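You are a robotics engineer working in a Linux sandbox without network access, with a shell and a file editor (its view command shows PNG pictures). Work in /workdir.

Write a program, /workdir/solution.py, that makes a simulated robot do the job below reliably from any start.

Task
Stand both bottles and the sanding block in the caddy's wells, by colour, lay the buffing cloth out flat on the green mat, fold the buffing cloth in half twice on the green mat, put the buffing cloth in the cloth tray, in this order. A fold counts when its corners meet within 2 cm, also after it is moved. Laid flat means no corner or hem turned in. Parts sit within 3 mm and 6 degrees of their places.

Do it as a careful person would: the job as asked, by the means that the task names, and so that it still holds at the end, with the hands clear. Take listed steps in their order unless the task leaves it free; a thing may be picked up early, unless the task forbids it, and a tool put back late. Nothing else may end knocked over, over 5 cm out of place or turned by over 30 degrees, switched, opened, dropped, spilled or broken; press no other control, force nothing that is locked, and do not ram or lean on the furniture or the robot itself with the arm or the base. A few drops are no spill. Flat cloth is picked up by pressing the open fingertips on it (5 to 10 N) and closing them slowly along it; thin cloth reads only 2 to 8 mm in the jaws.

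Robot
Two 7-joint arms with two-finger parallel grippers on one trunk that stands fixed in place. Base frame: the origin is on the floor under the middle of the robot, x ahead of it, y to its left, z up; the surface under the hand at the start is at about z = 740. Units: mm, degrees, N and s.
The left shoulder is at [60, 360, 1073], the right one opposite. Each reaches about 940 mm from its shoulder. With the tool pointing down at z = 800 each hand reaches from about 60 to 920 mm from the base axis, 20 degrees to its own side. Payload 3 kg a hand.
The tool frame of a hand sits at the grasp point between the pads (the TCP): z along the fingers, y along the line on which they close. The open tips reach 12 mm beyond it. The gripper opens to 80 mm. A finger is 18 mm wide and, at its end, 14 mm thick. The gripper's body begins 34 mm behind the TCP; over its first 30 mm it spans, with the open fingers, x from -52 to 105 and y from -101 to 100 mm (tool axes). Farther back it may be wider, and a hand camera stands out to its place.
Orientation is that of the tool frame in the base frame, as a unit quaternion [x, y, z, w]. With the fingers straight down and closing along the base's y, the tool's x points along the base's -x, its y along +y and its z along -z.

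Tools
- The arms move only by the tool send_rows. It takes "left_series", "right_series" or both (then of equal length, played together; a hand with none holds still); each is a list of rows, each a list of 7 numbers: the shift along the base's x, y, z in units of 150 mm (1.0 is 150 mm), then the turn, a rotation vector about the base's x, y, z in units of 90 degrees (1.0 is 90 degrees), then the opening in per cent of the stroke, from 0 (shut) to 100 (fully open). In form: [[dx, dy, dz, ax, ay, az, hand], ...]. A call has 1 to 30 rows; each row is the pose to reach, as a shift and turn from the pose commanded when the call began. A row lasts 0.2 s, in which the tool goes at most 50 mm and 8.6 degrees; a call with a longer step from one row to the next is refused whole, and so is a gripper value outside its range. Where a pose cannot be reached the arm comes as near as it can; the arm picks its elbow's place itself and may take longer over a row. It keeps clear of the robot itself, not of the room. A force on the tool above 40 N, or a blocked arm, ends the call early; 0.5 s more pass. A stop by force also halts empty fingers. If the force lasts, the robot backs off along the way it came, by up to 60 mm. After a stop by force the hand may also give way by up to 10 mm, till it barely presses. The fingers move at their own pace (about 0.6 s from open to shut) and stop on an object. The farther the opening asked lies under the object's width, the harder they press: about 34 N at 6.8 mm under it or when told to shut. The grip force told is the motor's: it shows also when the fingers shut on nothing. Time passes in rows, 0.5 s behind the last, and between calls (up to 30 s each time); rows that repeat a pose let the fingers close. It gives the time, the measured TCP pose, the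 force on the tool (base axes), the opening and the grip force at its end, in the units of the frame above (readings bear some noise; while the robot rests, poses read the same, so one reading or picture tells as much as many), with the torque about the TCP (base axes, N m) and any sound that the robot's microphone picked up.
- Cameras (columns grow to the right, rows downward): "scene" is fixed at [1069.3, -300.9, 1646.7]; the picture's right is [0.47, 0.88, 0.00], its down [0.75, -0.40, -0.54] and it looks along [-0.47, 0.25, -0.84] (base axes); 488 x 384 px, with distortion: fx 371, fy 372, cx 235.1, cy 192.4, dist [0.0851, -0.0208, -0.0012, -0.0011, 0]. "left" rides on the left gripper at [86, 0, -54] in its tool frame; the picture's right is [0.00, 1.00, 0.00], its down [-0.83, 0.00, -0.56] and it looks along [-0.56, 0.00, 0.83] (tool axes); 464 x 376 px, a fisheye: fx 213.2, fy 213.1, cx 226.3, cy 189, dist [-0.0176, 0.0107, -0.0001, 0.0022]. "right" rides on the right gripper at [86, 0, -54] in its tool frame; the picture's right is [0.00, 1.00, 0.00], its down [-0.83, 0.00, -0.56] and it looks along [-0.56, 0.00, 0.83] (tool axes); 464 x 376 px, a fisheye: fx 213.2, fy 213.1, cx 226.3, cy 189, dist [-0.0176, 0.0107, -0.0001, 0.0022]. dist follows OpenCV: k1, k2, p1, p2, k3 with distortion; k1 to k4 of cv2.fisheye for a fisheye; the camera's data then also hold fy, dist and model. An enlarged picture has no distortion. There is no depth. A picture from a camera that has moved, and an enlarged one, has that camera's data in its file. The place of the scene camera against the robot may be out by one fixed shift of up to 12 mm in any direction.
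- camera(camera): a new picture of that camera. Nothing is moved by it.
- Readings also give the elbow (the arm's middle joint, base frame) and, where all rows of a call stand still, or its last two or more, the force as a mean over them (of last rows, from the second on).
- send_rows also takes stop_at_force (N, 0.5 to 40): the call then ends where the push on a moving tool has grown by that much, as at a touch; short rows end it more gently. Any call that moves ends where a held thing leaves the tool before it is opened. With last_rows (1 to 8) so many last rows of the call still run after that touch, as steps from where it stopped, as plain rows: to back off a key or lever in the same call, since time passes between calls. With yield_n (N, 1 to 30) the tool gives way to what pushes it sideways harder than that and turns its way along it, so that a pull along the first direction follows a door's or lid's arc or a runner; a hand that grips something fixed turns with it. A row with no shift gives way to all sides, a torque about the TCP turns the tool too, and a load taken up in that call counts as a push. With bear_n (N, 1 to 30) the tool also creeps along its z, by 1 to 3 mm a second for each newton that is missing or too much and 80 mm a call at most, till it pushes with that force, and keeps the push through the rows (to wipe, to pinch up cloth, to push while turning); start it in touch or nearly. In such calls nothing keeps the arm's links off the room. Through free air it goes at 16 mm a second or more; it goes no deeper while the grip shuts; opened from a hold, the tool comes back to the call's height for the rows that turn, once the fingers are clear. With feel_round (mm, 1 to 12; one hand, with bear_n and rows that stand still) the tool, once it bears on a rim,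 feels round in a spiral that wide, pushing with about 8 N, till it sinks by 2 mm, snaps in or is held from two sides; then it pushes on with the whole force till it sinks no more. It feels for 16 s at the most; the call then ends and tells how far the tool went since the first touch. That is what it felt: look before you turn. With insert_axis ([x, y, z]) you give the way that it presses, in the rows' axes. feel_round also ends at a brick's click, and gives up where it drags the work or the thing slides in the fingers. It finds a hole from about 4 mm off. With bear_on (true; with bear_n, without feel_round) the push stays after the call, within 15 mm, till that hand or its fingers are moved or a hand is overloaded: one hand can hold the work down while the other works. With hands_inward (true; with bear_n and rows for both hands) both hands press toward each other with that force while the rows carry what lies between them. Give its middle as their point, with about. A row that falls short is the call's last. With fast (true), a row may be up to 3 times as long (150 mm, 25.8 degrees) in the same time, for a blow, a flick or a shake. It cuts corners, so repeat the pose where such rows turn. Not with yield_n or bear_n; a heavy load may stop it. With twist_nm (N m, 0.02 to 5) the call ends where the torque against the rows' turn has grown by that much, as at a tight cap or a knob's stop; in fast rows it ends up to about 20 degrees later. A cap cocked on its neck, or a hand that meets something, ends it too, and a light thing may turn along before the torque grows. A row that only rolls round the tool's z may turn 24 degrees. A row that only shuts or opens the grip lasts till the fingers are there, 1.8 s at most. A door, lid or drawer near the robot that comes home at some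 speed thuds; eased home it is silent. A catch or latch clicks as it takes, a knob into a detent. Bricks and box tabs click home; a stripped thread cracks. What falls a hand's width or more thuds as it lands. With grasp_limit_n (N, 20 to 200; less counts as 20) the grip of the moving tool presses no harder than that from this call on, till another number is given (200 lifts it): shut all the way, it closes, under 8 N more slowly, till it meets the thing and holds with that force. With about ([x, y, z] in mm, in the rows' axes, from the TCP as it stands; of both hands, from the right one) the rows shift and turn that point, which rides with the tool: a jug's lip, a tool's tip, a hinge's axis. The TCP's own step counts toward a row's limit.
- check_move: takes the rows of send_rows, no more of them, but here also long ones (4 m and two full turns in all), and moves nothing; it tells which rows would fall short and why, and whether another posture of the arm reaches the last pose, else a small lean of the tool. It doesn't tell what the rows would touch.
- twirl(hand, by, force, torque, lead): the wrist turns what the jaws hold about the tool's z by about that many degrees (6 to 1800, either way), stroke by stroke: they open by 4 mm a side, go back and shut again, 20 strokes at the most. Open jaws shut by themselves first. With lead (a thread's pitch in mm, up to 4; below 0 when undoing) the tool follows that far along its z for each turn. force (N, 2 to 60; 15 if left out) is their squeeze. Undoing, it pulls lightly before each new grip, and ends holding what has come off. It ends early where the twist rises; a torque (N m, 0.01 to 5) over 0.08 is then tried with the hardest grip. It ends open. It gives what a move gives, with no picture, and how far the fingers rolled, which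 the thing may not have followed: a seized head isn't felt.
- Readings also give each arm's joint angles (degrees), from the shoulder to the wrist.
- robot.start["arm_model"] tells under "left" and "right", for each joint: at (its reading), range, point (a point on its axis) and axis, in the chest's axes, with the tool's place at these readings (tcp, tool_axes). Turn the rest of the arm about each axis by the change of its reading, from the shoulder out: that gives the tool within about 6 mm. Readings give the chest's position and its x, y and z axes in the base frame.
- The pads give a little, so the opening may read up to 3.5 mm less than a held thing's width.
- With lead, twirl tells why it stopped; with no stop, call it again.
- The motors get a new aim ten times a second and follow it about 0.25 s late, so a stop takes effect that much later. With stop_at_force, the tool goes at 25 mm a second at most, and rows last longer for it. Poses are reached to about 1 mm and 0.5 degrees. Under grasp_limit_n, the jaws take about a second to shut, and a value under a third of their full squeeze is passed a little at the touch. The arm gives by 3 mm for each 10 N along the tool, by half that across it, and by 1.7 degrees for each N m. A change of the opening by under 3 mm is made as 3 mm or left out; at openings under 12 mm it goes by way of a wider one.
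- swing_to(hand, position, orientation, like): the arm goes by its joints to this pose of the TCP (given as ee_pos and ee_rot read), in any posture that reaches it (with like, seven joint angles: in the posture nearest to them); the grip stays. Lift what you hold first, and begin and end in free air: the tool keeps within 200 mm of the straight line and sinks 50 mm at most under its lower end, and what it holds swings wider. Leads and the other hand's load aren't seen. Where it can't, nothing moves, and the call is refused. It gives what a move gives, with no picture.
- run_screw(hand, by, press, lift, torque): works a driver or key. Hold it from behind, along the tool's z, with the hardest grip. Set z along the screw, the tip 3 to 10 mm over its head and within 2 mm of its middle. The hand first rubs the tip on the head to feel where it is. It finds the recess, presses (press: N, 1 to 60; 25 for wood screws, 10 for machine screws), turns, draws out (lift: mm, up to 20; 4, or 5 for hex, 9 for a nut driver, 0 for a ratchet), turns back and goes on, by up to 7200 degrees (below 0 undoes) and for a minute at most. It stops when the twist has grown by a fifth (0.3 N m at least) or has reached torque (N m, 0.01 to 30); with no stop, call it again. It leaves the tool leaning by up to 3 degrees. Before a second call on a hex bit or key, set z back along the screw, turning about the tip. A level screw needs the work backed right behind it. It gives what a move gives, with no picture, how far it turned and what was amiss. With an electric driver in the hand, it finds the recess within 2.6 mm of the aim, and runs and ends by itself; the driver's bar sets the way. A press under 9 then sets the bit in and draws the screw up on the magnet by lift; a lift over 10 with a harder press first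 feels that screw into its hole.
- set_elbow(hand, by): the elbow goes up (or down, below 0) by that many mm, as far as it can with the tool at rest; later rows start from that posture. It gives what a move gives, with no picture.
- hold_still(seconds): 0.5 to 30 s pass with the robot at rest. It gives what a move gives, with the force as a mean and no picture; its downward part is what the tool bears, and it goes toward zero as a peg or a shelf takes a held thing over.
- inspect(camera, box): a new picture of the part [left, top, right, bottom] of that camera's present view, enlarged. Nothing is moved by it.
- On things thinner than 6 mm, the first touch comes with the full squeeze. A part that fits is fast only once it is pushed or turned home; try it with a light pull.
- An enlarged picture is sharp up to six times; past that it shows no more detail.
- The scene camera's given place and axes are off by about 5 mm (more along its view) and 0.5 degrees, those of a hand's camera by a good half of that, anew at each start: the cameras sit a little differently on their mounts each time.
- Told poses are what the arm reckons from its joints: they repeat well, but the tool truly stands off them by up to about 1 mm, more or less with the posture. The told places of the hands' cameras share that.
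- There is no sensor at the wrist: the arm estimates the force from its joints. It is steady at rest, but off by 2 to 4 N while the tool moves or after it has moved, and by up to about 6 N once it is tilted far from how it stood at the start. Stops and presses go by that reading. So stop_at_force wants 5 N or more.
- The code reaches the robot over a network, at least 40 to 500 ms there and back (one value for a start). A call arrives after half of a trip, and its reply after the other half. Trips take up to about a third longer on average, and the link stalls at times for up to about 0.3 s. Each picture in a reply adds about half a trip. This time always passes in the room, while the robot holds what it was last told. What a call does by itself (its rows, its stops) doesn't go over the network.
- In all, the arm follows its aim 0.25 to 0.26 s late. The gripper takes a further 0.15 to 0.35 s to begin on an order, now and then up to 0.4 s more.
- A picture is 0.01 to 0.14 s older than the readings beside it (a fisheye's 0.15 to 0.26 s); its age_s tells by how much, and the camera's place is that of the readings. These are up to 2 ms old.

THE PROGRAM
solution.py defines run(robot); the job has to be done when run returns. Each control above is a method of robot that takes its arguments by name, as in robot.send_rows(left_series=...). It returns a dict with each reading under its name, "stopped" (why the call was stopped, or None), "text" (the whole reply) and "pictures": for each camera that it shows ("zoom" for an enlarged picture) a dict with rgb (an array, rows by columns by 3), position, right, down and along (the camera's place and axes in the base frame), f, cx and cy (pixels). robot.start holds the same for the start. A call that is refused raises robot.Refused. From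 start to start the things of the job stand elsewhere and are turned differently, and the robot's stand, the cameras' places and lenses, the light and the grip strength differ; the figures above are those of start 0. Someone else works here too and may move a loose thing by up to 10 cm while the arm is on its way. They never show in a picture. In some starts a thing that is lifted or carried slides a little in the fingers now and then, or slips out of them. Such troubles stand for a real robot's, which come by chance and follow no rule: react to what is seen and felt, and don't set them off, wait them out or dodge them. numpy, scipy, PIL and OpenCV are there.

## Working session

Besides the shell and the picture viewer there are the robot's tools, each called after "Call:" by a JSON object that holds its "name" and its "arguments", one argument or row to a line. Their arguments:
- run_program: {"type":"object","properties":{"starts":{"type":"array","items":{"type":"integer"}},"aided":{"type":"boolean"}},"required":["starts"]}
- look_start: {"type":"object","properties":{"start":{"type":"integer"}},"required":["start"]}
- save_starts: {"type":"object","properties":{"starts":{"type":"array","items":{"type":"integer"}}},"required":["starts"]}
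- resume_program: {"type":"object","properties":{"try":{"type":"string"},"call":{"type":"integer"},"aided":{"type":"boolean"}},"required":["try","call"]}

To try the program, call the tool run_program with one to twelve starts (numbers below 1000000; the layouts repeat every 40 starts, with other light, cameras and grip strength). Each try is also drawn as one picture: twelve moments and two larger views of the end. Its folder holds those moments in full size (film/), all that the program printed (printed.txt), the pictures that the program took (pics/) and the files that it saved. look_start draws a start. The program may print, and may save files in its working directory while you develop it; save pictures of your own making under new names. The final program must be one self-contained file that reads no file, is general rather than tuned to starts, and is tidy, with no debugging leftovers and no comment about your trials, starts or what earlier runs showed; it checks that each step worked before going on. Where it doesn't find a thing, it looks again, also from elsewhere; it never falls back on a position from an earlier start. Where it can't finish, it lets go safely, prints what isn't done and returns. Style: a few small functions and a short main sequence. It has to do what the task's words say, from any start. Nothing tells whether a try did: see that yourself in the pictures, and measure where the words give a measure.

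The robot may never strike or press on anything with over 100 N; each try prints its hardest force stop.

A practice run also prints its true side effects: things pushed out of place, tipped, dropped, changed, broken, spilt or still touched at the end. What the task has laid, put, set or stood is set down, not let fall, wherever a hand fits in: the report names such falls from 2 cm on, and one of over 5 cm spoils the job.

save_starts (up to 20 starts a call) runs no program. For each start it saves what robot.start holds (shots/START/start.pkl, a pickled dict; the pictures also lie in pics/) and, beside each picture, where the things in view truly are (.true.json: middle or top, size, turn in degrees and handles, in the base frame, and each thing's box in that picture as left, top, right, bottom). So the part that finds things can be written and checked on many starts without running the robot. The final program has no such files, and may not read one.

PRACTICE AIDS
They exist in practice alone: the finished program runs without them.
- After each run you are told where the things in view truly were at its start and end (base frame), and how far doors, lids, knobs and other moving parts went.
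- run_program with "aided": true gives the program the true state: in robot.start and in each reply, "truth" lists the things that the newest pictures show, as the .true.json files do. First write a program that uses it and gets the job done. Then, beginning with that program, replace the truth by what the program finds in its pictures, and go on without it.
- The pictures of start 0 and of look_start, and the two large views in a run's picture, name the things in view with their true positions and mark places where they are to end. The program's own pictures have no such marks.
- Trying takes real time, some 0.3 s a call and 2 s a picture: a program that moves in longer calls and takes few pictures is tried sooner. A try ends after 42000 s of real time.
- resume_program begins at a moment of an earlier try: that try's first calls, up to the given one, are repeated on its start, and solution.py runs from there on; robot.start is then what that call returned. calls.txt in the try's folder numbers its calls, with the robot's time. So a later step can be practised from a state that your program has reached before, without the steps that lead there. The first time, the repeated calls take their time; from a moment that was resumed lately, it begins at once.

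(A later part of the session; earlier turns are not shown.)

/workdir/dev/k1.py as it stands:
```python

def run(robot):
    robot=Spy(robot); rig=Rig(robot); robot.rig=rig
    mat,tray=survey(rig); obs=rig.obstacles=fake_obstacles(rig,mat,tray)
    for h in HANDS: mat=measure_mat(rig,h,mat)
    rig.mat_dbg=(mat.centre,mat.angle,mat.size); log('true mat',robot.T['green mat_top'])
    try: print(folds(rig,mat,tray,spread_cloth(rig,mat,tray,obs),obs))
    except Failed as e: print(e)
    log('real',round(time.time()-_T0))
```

```bash
cd /workdir && wc -l src/*.py dev/q.py dev/k1.py dev/dbg.py && cat src/a_core.py
```

```text
  288 src/a_core.py
  186 src/b_see.py
  212 src/c1_partsee.py
  204 src/c2_parts.py
  153 src/d_clothsee.py
  133 src/e_hold.py
  196 src/f_spread.py
  156 src/g_fold.py
   44 dev/q.py
    9 dev/k1.py
   71 dev/dbg.py
 1652 total
import itertools
from functools import partial

import cv2
import numpy as np
from scipy import ndimage, optimize
from scipy.spatial.transform import Rotation as Rot

HANDS = ('left', 'right')
SIDE = {'left': 1, 'right': -1}
OTHER = {'left': 'right', 'right': 'left'}
SHOULDER = {h: np.array([60.0, 360.0 * SIDE[h], 1073.0]) for h in HANDS}
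UPPER_ARM, FOREARM = 327.0, 393.0
ARM_SPAN = 703.0        # shoulder to wrist, a little short of the stretched arm
TIP = 12.0              # fingertips beyond the TCP
BENCH = 740.0
MAT, MAT_SIZE = 742.0, (380.0, 400.0)
CLOTH = 296.0           # side of the square cloth
HALF = CLOTH / 2
TRAY_SIZE, TRAY_FLOOR, TRAY_RIM = 210.0, 744.0, 765.0
CLEAR = 1190.0          # TCP height above everything on the bench
LENS = np.array([86.0, 0.0, -54.0])     # hand camera in the tool frame
BODY = np.array([[(-23, -102, -105), (23, 102, -34)],       # boxes round the gripper, its camera and the wrist
                 [(-53, -24, -105), (105, 24, -49)], [(-62, -62, -280), (62, 62, -105)]])


class Failed(Exception):
    """A step could not be done."""


# ---------------------------------------------------------------- geometry

def first(entry):
    return entry[0]


def norm(v):
    return float(np.linalg.norm(v))


def unit(v):
    return np.asarray(v, float) / (norm(v) + 1e-9)


def wrap(angle, period=360):
    return (angle + period / 2) % period - period / 2


def heading(v):
    return float(np.degrees(np.arctan2(v[1], v[0])))


def way(angle):
    return np.array([np.cos(np.radians(angle)), np.sin(np.radians(angle))])


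def left_of(v):
    return np.array([-v[1], v[0]])


class Rect:
    """A rectangle on the bench; its axis u points away from the robot, v to the left."""

    def __init__(self, centre, angle, size):
        quarter = round(angle / 90)
        self.centre, self.angle = np.asarray(centre[:2], float), angle - 90 * quarter
        self.size = np.array(size[::-1] if quarter % 2 else size, float)
        self.axes = np.array([way(self.angle), way(self.angle + 90)])

    def at(self, u, v):
        return self.centre + np.array([u, v]) @ self.axes

    def local(self, xy):
        return (np.asarray(xy) - self.centre) @ self.axes.T

    def inset(self, xy):
        """How far inside the border points lie."""
        return (self.size / 2 - np.abs(self.local(xy))).min(-1)


def pose(xy, z, yaw=0.0, lean=(0, 0), gap=80.0):
    """A hand's pose: place, turn about the vertical, the way the fingers lean (degrees), opening."""
    return np.array([xy[0], xy[1], z, yaw, lean[0], lean[1], gap], float)


def changed(q, xy=None, z=None, yaw=None, lean=None, gap=None):
    q = q.copy()
    for where, value in ((slice(0, 2), xy), (2, z), (3, yaw), (slice(4, 6), lean), (6, gap)):
        if value is not None:
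            q[where] = value
    return q


def tool_rot(q):
    return (Rot.from_rotvec([q[5], -q[4], 0], degrees=True) * Rot.from_euler('z', q[3], degrees=True)
            * Rot.from_quat([0, 1, 0, 0]))


def finger_way(q):
    tilt = np.radians(np.hypot(q[4], q[5]))
    return np.array([*unit(q[4:6]) * np.sin(tilt), -np.cos(tilt)])


def outward(hand, xy):
    return unit(np.asarray(xy[:2]) - SHOULDER[hand][:2])


def nearer_hand(xy):
    return 'left' if xy[1] > 0 else 'right'


def stretch(hand, q):
    """Distance from the shoulder to the wrist that a pose needs."""
    axis = finger_way(q)
    v = q[:3] - 207 * axis - SHOULDER[hand]
    along = v @ axis
    return float(np.hypot(along, norm(v - along * axis) - 88))


def wrist_bend(hand, q):
    """Angle between the forearm and the fingers; near zero the wrist would have to spin round."""
    lean = q[4:6] @ outward(hand, q)
    wrist = [norm(q[:2] - SHOULDER[hand][:2]), q[2] - SHOULDER[hand][2]] + 207 * way(90 + lean) - 88 * way(lean)
    cosine = (norm(wrist) ** 2 + FOREARM ** 2 - UPPER_ARM ** 2) / (2 * norm(wrist) * FOREARM)
    return 78 + heading(wrist) - np.degrees(np.arccos(min(cosine, 1))) - lean


def body_height(q):
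    """How high the lowest point of the hand, fingers apart, is over the bench."""
    return q[2] - BENCH + (BODY * tool_rot(q).as_matrix()[2]).min(1).sum(1).min()


def leaned_out(hand, q, span=ARM_SPAN):
    """The pose with the fingers leaning outward as far as the arm's length calls for, and lifted if it has to be."""
    best = q
    for extra in range(1, 60):
        if stretch(hand, best) <= span:
            break
        trial = changed(q, lean=q[4:6] + extra * outward(hand, q))
        if stretch(hand, trial) > stretch(hand, best):
            break
        best = trial
    return q if best is q else changed(best, z=q[2] + max(0, 8 - body_height(best)))


def easy_yaw(hand, xy):
    """The yaw at which the last joint is in the middle of its range."""
    return heading(outward(hand, xy)) - 45 * SIDE[hand]


def yaw_for(hand, xy, yaw, period=360):
    return easy_yaw(hand, xy) + wrap(yaw - easy_yaw(hand, xy), period)


def clearance(q, points):
    """How near the hand comes to any of the points and, fingers apart, to the bench."""
    local = (points - q[:3]) @ tool_rot(q).as_matrix()
    local[:, 1] = np.abs(local[:, 1])
    pad = q[6] / 2
    boxes = np.array([[(-9, pad, -12), (9, pad + 15, TIP)], [(-12, pad, -34), (12, pad + 28, -12)], *BODY])
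    outside = np.maximum(boxes[:, None, 0] - local, local - boxes[:, None, 1])
    return float(min(body_height(q), (np.linalg.norm(np.maximum(outside, 0), axis=2) + np.minimum(outside.max(2), 0)).min()))


def awkwardness(hand, q, obstacles):
    """A cost that is small for a roomy pose in easy reach, and over 100 for one that cannot be taken."""
    room, far = clearance(q, obstacles), stretch(hand, q)
    twist = abs(q[3] - easy_yaw(hand, q))
    return (max(0, 20 - room) + 30 * max(0, 6 - room) + 0.2 * max(0, far - ARM_SPAN + 25) + 20 * max(0, far - ARM_SPAN)
            + 0.02 * twist + 4 * max(0, twist - 140) + 2 * max(0, 18 - wrist_bend(hand, q)))


# ---------------------------------------------------------------- the arms

def row(position, rotation, q):
    """The row that takes a hand from a position and rotation to a pose."""
    return [*((q[:3] - position) / 150).tolist(), *((tool_rot(q) * rotation.inv()).as_rotvec(degrees=True) / 90).tolist(),
            float(np.clip(q[6] / 0.8, 0, 100))]


class Rig:
    """Moves the hands through absolute poses and keeps the newest readings."""

    def __init__(self, robot):
        self.robot = robot
        self.read = robot.start
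        self.mount = {h: np.zeros(6) for h in HANDS}
        self.obstacles = np.zeros((1, 3))
        self.aim = {h: self.measured(h, min(self.opening(h), 80.0)) for h in HANDS}

    def pos(self, hand):
        return np.array(self.read[hand + '_ee_pos'], float)

    def rot(self, hand):
        return Rot.from_quat(self.read[hand + '_ee_rot'])

    def opening(self, hand):
        return float(self.read[hand + '_opening'])

    def measured(self, hand, gap):
        p, axis = self.pos(hand), self.rot(hand).apply([0, 0, 1])
        q = pose(p, p[2], 0, unit(axis[:2]) * np.degrees(np.arccos(np.clip(-axis[2], -1, 1))), gap)
        roll = (tool_rot(q).inv() * self.rot(hand)).as_rotvec(degrees=True)[2]
        return changed(q, yaw=yaw_for(hand, p, -roll))

    def trace(self, ways, step, span):
        """Poses, one a row, along straight lines through each hand's waypoints."""
        now = {h: self.measured(h, self.aim[h][6]) for h in ways}
        rows = {h: [] for h in ways}
        for i in range(max(len(w) for w in ways.values())):
            goal = {h: w[min(i, len(w) - 1)] for h, w in ways.items()}
            part = np.linspace(0, 1, 41)
            fine = {h: np.array([leaned_out(h, now[h] + (goal[h] - now[h]) * t, span) if t else now[h] for t in part])
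                    for h in ways}
            cost = np.full(40, 1e-4)
            for path in fine.values():
                d = np.diff(path, axis=0)
                turn = np.hypot(d[:, 3], np.hypot(d[:, 4], d[:, 5])) + 0.3 * np.hypot(d[:, 4], d[:, 5])
                cost = np.maximum(cost, np.maximum(np.linalg.norm(d[:, :3], axis=1) / step, turn / 7.8))
            run = np.r_[0, np.cumsum(cost)]
            marks = np.linspace(0, run[-1], int(np.ceil(run[-1])) + 1)[1:]
            for h, path in fine.items():
                rows[h] += list(np.array([np.interp(marks, run, column) for column in path.T]).T)
                now[h] = path[-1]
        return rows

    def move(self, ways, step=45.0, hold=0, exact=False, **options):
        """ways: {hand: [pose, ...]}. Unless exact, far hands lean outward. Returns why it was stopped, or None."""
        rows = {h: r + [r[-1]] * hold for h, r in self.trace(ways, step, np.inf if exact else ARM_SPAN).items()}
        for h in ways:
            least = min(1, clearance(self.measured(h, self.aim[h][6]), self.obstacles) - 1)
            if min(clearance(q, self.obstacles) for q in rows[h]) < least:
                log('  NO ROOM', h, min(rows[h], key=lambda q: clearance(q, self.obstacles)).round().tolist())
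                return 'no room'
        base = {h: (self.pos(h), self.rot(h)) for h in ways}
        self.aim.update({h: w[-1].copy() for h, w in ways.items()})
        for begin in range(0, len(next(iter(rows.values()))), 30):
            series = {}
            for h in ways:
                part, (p, r) = rows[h][begin:begin + 30], base[h]
                series[h + '_series'] = [row(p, r, q) for q in part]
                base[h] = (part[-1][:3], tool_rot(part[-1]))
            self.read = self.robot.send_rows(**series, **options)
            if self.read['stopped'] or any(norm(self.pos(h) - base[h][0]) > 9 for h in ways):
                return self.read['stopped'] or 'out of reach'
        return None

    def rise(self, hand, z):
        return self.move({hand: [changed(self.measured(hand, self.aim[hand][6]), z=z)]}, step=25, exact=True)

    def settle(self, hand, elbow=0):
        """In free air, swings an arm that is wound up or short of its aim into a plain posture,
        with the elbow this far inward."""
        joints, q = self.read[hand + '_joint angles'], leaned_out(hand, self.aim[hand])
        if abs(joints[2] + elbow) > 18 or abs(joints[4]) > 80 or norm(self.pos(hand) - q[:3]) > 9:
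            out = heading(outward(hand, q))
            plain = [elbow - SIDE[hand] * out, joints[1], -elbow, joints[3], 0, 70, float(SIDE[hand] * (q[3] - out))]
            t = self.read['t']  # DBG
            try:
                self.read = self.robot.swing_to(hand=hand, position=q[:3].tolist(),
                                                orientation=tool_rot(q).as_quat().tolist(), like=plain)
            except self.robot.Refused:
                self.aim[hand] = self.measured(hand, q[6])
            log('settle', hand, joints, '->', self.read[hand + '_joint angles'], round(self.read['t'] - t, 1), self.read['stopped'])

    def grip(self, hands, gaps, **options):
        """Takes the fingers through these openings, a row each, with the hands at rest."""
        rows = [[0, 0, 0, 0, 0, 0, float(g / 0.8)] for g in gaps]
        self.read = self.robot.send_rows(**{h + '_series': rows for h in hands}, **options)
        for h in hands:
            self.aim[h][6] = gaps[-1]
        return self.read['stopped']


def parked(hand):
    return pose((440, 420 * SIDE[hand]), CLEAR)


def park(rig, hands=HANDS):
    rig.move({h: [changed(rig.aim[h], z=max(rig.aim[h][2], 950)), parked(h)] for h in hands})
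    for hand in hands:
        rig.settle(hand)


def make_way(rig, hand):
    """Parks the other hand, unless it is parked."""
    if norm(rig.aim[OTHER[hand]][:3] - parked(OTHER[hand])[:3]) > 1:
        park(rig, [OTHER[hand]])
```

```bash
cd /workdir && cat src/e_hold.py src/g_fold.py
```

```text
# ---------------------------------------------------------------- holding the cloth

FINGER = 13.0           # thickness of a fingertip
SHY = 4.0               # a scoop's outer fingertip lands this far off the edge


def holds(rig, hands):
    return all(rig.opening(h) > 0.8 for h in hands)


def tipped(q, lean):
    """The pose with the whole hand turned about a level axis."""
    turned_to = Rot.from_rotvec([lean[1], -lean[0], 0], degrees=True) * tool_rot(q)
    axis = turned_to.apply([0, 0, 1])
    q = changed(q, lean=unit(axis[:2]) * np.degrees(np.arccos(np.clip(-axis[2], -1, 1))))
    return changed(q, yaw=q[3] - (tool_rot(q).inv() * turned_to).as_rotvec(degrees=True)[2])


def resting(q, floor):
    """The pose at the height at which the lowest edge of the fingertips is on a floor."""
    return changed(q, z=floor + np.abs(tool_rot(q).as_matrix()[2]) @ [9, q[6] / 2 + FINGER, TIP])


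def pair_poses(middle, z, angle, width, lean=(0, 0), gap=0.0):
    """Both hands on a line that runs at this angle from the right one to the left one, cameras outward.
    Hands that are close lean apart."""
    apart = np.clip((220 - width) / 5, 0, 22)
    return {h: tipped(pose(middle + SIDE[h] * width / 2 * way(angle), z, angle - 90 - 90 * SIDE[h],
                           -SIDE[h] * apart * way(angle), gap), lean) for h in HANDS}


def strain(poses, obstacles, exact=False):
    """The awkwardness of one hand's pose or of both, with what it costs to have one hand behind the other."""
    taken = {h: q if exact else leaned_out(h, q) for h, q in poses.items()}
    cost = sum(awkwardness(h, q, obstacles) + 0.3 * norm(q[4:6] - poses[h][4:6]) + q[2] - poses[h][2]
               for h, q in taken.items())
    if len(poses) > 1:
        left, right = poses['left'], poses['right']
        limit = 98 - 0.085 * (left[0] + right[0] - 1200) - 0.03 * (left[2] - MAT)
        cost += 0.16 * max(0, abs(wrap(heading(left - right) - 90)) + 28 - limit) ** 2
    return cost


def carry(rig, stations, **how):
    """Takes the holding hands through stations of poses. Tells whether they got there with the cloth."""
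    stopped = rig.move({h: [s[h] for s in stations] for h in stations[0]}, **{'step': 30, **how})
    return not stopped and holds(rig, stations[0])


def swing(middle, angle, goal, goal_angle, z, width):
    return [pair_poses(middle + (goal - middle) * t, z, angle + (goal_angle - angle) * t, width)
            for t in np.linspace(0, 1, 2 + int(abs(goal_angle - angle) / 8))]


def touch_down(rig, spots, depth):
    """Sets the open fingertips gently on the mat, or on cloth that is at most this deep."""
    for h in spots:
        make_way(rig, h)
    if (rig.move({h: [changed(rig.aim[h], z=max(rig.aim[h][2], 950)), changed(q, z=950)] for h, q in spots.items()})
            or rig.move({h: [resting(q, MAT + 70), resting(q, MAT + depth + 14), resting(q, MAT + depth + 4)]
                         for h, q in spots.items()}, step=30, exact=True)):
        return False
    for h, q in spots.items():
        rig.move({h: [resting(q, MAT - 1.5)]}, step=1.4, exact=True, stop_at_force=12)
    for h, q in spots.items():
        rig.grip([h], [q[6]] * 2, bear_n=7)
    log('  pressed', [(round(float(rig.pos(h)[2] - resting(q, MAT)[2]), 1), rig.read[h + '_ft_force'][2], round(float(rig.rot(h).inv().apply(rig.read[h + '_moment'])[0]), 2)) for h, q in spots.items()])
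    return True


def shut(rig, hands):
    """Closes the fingers slowly, and eases their press on the mat as they meet. Tells whether they hold the cloth."""
    for _ in range(3):
        gap = min(rig.opening(h) for h in hands)
        if gap < 22 or not rig.grip(hands, np.linspace(gap - 6, 12, int(gap / 7))):
            break
    rig.read = rig.robot.send_rows(**{h + '_series': [[0, 0, up / 150, 0, 0, 0, 0] for up in (1, 2, 2, 2.5, 3, 3)]
                                      for h in hands}, grasp_limit_n=30)
    if rig.read['stopped']:
        rig.grip(hands, [0])
    for h in hands:
        rig.aim[h] = rig.measured(h, 0)
    log('  shut', [rig.opening(h) for h in hands], 'call', rig.robot.calls)
    return holds(rig, hands)


def pinch(rig, spots, depth):
    """Presses the open fingertips on the cloth and closes them along it, which raises a ridge in its top layer."""
    return touch_down(rig, spots, depth) and shut(rig, spots)


def scooping(q, inward, depth, gap):
    """From the pose in which the fingers end shut: the one at this opening that has the inner fingertip
    on cloth of this depth and the outer one on the mat."""
    slope = depth / (FINGER + max(gap, 20))
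    q = tipped(changed(q, xy=q[:2] - gap / 2 * inward, gap=gap), np.degrees(slope) * inward)
    return changed(q, z=MAT + depth - slope * gap / 2 + np.abs(tool_rot(q).as_matrix()[2]) @ [9, 0, TIP])


def scoop(rig, spots, inward, depth, gap):
    """Takes all layers at an edge: the inner fingertip pins them while the outer one gathers them along the mat."""
    paths = {h: [scooping(q, inward, depth, g) for g in np.linspace(gap, 12, int(gap / 5))] for h, q in spots.items()}
    if not touch_down(rig, {h: path[0] for h, path in paths.items()}, 3):
        return False
    rig.read = rig.robot.send_rows(**{h + '_series': [row(path[0][:3], tool_rot(path[0]), q) for q in path[1:]]
                                      for h, path in paths.items()})
    return shut(rig, spots)


def let_go(rig, hands, gap=30):
    """Opens the fingers and draws them back."""
    gap = max(gap, *(rig.aim[h][6] for h in hands))
    rig.grip(hands, [gap, gap])
    ways = {}
    for h in hands:
        q = rig.measured(h, gap)
        q[:3] -= 40 * finger_way(q)
        ways[h] = [q, changed(q, z=q[2] + 60)]
    rig.move(ways, step=25)


def put_down(rig, mat):
    """Lowers whatever still hangs in a hand onto the mat and lets go."""
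    for hand in sorted(HANDS, key=lambda h: (holds(rig, [h]), h == nearer_hand(mat.centre))):
        if rig.aim[hand][6] < 1:
            q = rig.measured(hand, 0)
            if holds(rig, [hand]) and q[2] > MAT + 60 and rig.aim[OTHER[hand]][6] > 1:
                park(rig, [OTHER[hand]])
                q = changed(q, xy=mat.at(*np.clip(mat.local(q[:2]), -80, 40)), lean=(0, 0))
                rig.move({hand: [q, changed(q, z=MAT + 60)]}, step=30)
            let_go(rig, [hand])


# ---------------------------------------------------------------- folding and stowing the cloth

LAYER = 2.0                         # thickness of the cloth as it lies
END_GAP, END_WIDTH = 36.0, 92.0     # scoop at the end of the once folded cloth
STACK_GAP = 54.0                    # scoop at the four corners of the twice folded cloth


def seen_near(rig, hand, mat, xy):
    """The points of cloth round a place on the mat, from that place, as the camera of a holding hand shows them."""
    plan = Plan(picture(rig, hand), xy, 70, MAT + 3, 0.7)
    mask = ndimage.binary_opening(cloth_mask(plan, mat), iterations=2)
    dbg_near(rig, plan, mask)
    return plan.points[mask.ravel(), :2] - xy


def corner_near(rig, hand, mat, xy, back, out):
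    """The corner of the lying cloth near a place, whose two edges face these ways."""
    points = seen_near(rig, hand, mat, xy)
    if len(points) < 500:
        return xy
    points = points[np.linalg.norm(points - points[np.argmax(points @ (out + back))], axis=1) < 30]
    return xy + np.percentile(points @ back, 98) * back + np.percentile(points @ out, 99) * out


def layer_missed(rig, hand, mat, xy):
    """Whether cloth still lies at a place from which all layers should have been lifted."""
    return (np.linalg.norm(seen_near(rig, hand, mat, xy), axis=1) < 16).sum() > 500


def zigzag(start, angle, steps):
    return [pair_poses(start + run * way(angle - 90), MAT + z, angle, WIDTH) for run, z in steps]


def reaching_pair(middle, z, angle):
    """Both hands one behind the other, tilted as far as the farther one needs it and lifted clear of the bench."""
    for tilt in range(0, 31, 2):
        poses = pair_poses(middle, z, angle, END_WIDTH, tilt * np.sign(way(angle)[0]) * way(angle))
        if all(stretch(h, q) < ARM_SPAN for h, q in poses.items()):
            break
    lift = max(0, 9 - min(map(body_height, poses.values())))
    return {h: changed(q, z=z + lift) for h, q in poses.items()}


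def end_over_end(obstacles, right, left):
    """The cost, the hand at the corners, the poses to scoop and those to carry for the easier way to fold
    the once folded cloth, whose open side faces the robot and runs between these corners."""
    options = []
    for hand, a, b in (('right', left, right), ('left', right, left)):
        inward, across = unit(b - a), -left_of(unit(left - right))
        angle, start = 90 + wrap(heading(-SIDE[hand] * across) - 90), a + (24 + END_WIDTH / 2) * across
        spots = pair_poses(start + (END_GAP - SHY) * inward, MAT + 17, angle, END_WIDTH)
        path = [reaching_pair(start + run * inward, MAT + z, angle)
                for run, z in ((50, 50), (95, 90), (HALF, 108), (200, 95), (norm(b - a) - 26, 48))]
        cost = (strain({h: scooping(q, inward, 2 * LAYER, END_GAP) for h, q in spots.items()}, obstacles, True)
                + strain(path[-1], obstacles, True))
        options.append((cost, hand, spots, path))
    return min(options, key=first)


def place_for_folds(mat, obstacles):
    """Where the open side of the once folded cloth is best laid: its middle and its angle."""
    def cost(start, angle):
        side = HALF * way(angle)
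        return (sum(end_over_end(obstacles, start + (shift - 1) * side, start + (shift + 1) * side)[0] for shift in (-0.12, 0.12))
                + 6 * max(0, 26 + overhang(mat, start + HALF / 2 * way(angle - 90), angle, (CLOTH, HALF))))

    return min(((mat.at(-164 + 2.6 * abs(turn), v), mat.angle + 90 + turn)
                for turn in (0, 6, -6, 12, -12) for v in (0, 15, -15, 30, -30)), key=lambda place: cost(*place))


def fold_once(rig, mat, sheet, start, angle):
    """Lifts the flat cloth by its near hem, lays half of it away from the robot and the other half back on top,
    onto the lower corners as they are seen."""
    (_, spots), middle = min(((hem_grasp(mat, rig.obstacles, m, unit(sheet.centre - m), WIDTH), m) for m in sheet.middles
                              if m[0] < sheet.centre[0] - 60), key=lambda o: o[0][0])
    inward = unit(sheet.centre - middle)
    facing = heading(inward) + 90
    lift = zigzag(middle, facing, [(60, 150)]) + swing(middle + 90 * inward, facing, start - 55 * way(angle - 90), angle, MAT + 315, WIDTH)
    if not (spots and scoop(rig, spots, inward, HEM_DEPTH, HEM_GAP) and carry(rig, lift, hold=5)
            and carry(rig, zigzag(start, angle, ((-55, 282), (232, 135), (180, 112), (120, 80))), step=22, hold=1)):
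        return False
    for steps in ([(55, 66)], [(36, 36), (LANDING, 22)]):
        left, right = (corner_near(rig, h, mat, start + SIDE[h] * HALF * way(angle), way(angle + 90), SIDE[h] * way(angle))
                       for h in HANDS)
        log('  corners', left.round(), right.round(), ((left + right) / 2 - start).round())
        start, angle = (left + right) / 2, heading(left - right)
        if not carry(rig, zigzag(start, angle, steps), step=15, hold=1):
            return False
    return True
LANDING = 16


def fold_again(rig, mat, strip):
    """Lays one end of the once folded cloth onto the other. Returns where the four corners meet, or None."""
    right, left = strip.corners[[0, 3]]
    cost, hand, spots, path = end_over_end(rig.obstacles, right, left)
    log('fold again', hand, round(cost), [round(p[hand][2] - MAT) for p in path])
    a, b = (left, right) if hand == 'right' else (right, left)
    inward, across = unit(b - a), -left_of(unit(left - right))
    if not (scoop(rig, spots, inward, 2 * LAYER, END_GAP) and carry(rig, path[:2], step=20, hold=1, exact=True)):
        return None
    if layer_missed(rig, hand, mat, a + 42 * inward + 22 * across):
        carry(rig, [path[0], {h: changed(q, xy=q[:2] - 14 * inward, z=MAT + 24) for h, q in spots.items()}], step=20, exact=True)
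        return None
    if not carry(rig, path[2:], step=20, exact=True):
        return None
    let_go(rig, [OTHER[hand]], 24)
    park(rig, [OTHER[hand]])
    last = tipped(changed(spots[hand], xy=b - 17 * inward + 24 * across, z=MAT + 28), -15 * inward)
    return b if carry(rig, [{hand: last}], step=15, hold=1, exact=True) else None


def tray_stations(hand, tray, side, obstacles):
    """The cost and the poses of the easiest way to lay the hanging cloth along a diagonal of the tray.
    side: the hand's yaw against the way in which it draws."""
    options = []
    for turn in (45, 135, 225, 315):
        lead = way(tray.angle + turn)
        q = pose(tray.centre, 0, yaw_for(hand, tray.centre, tray.angle + turn + side), gap=0)
        path = [changed(q, xy=q[:2] + run * lead, z=MAT + z) for run, z in ((-150, 245), (-114, 240), (-114, 195), (74, 28))]
        path[-1] = tipped(path[-1], -15 * lead)
        options.append((sum(strain({hand: p}, obstacles) for p in path), [{hand: p} for p in path]))
    return min(options, key=first)


def stow(rig, mat, tray, square, corner):
    """Takes the folded cloth by its four corners and lays it in the tray. Returns the tray as last seen, or None."""
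    hand = 'left' if mat.local(tray.centre)[1] > 0 else 'right'
    tip = min(square.corners, key=lambda c: norm(c - corner))
    inward = unit(square.centre - tip)
    tip = tip + ((square.outline - tip) @ inward).min() * inward
    xy = tip + (STACK_GAP - SHY) * inward
    spot = min((pose(xy, MAT + 17, yaw_for(hand, xy, heading(inward) + turn), gap=0) for turn in (90, -90)),
               key=lambda q: awkwardness(hand, scooping(q, inward, 4 * LAYER, STACK_GAP), rig.obstacles)
               + tray_stations(hand, tray, q[3] - heading(-inward), rig.obstacles)[0])
    lift = [{hand: changed(spot, xy=tip + run * inward, z=MAT + z)} for run, z in ((30, 26), (95, 90), (125, 165), (135, 240))]
    if not (scoop(rig, {hand: spot}, inward, STACK_DEPTH, STACK_GAP) and carry(rig, lift[1:2], step=20, hold=1)):
        return None
    if layer_missed(rig, hand, mat, tip + 45 * inward):
        carry(rig, lift[:1], step=20)
        return None
    if not carry(rig, lift[2:]):
        return None
    for _ in range(3):
        _, stations = tray_stations(hand, tray, spot[3] - heading(-inward), rig.obstacles)
        if not carry(rig, stations[:1], hold=2):
            return None
        seen = find_sheet([picture(rig, hand)], 'blue', TRAY_SIZE, TRAY_RIM - 6)
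        log('  tray', tray.centre.round(), seen and seen.centre.round(), corners(rig).astype(int).tolist())
        if not seen or norm(seen.centre - tray.centre) + abs(wrap(seen.angle - tray.angle, 90)) < 14:
            break
        tray = seen
    return tray if carry(rig, stations[1:2], hold=3) and carry(rig, stations[2:], step=20) else None
STACK_DEPTH = 7
```

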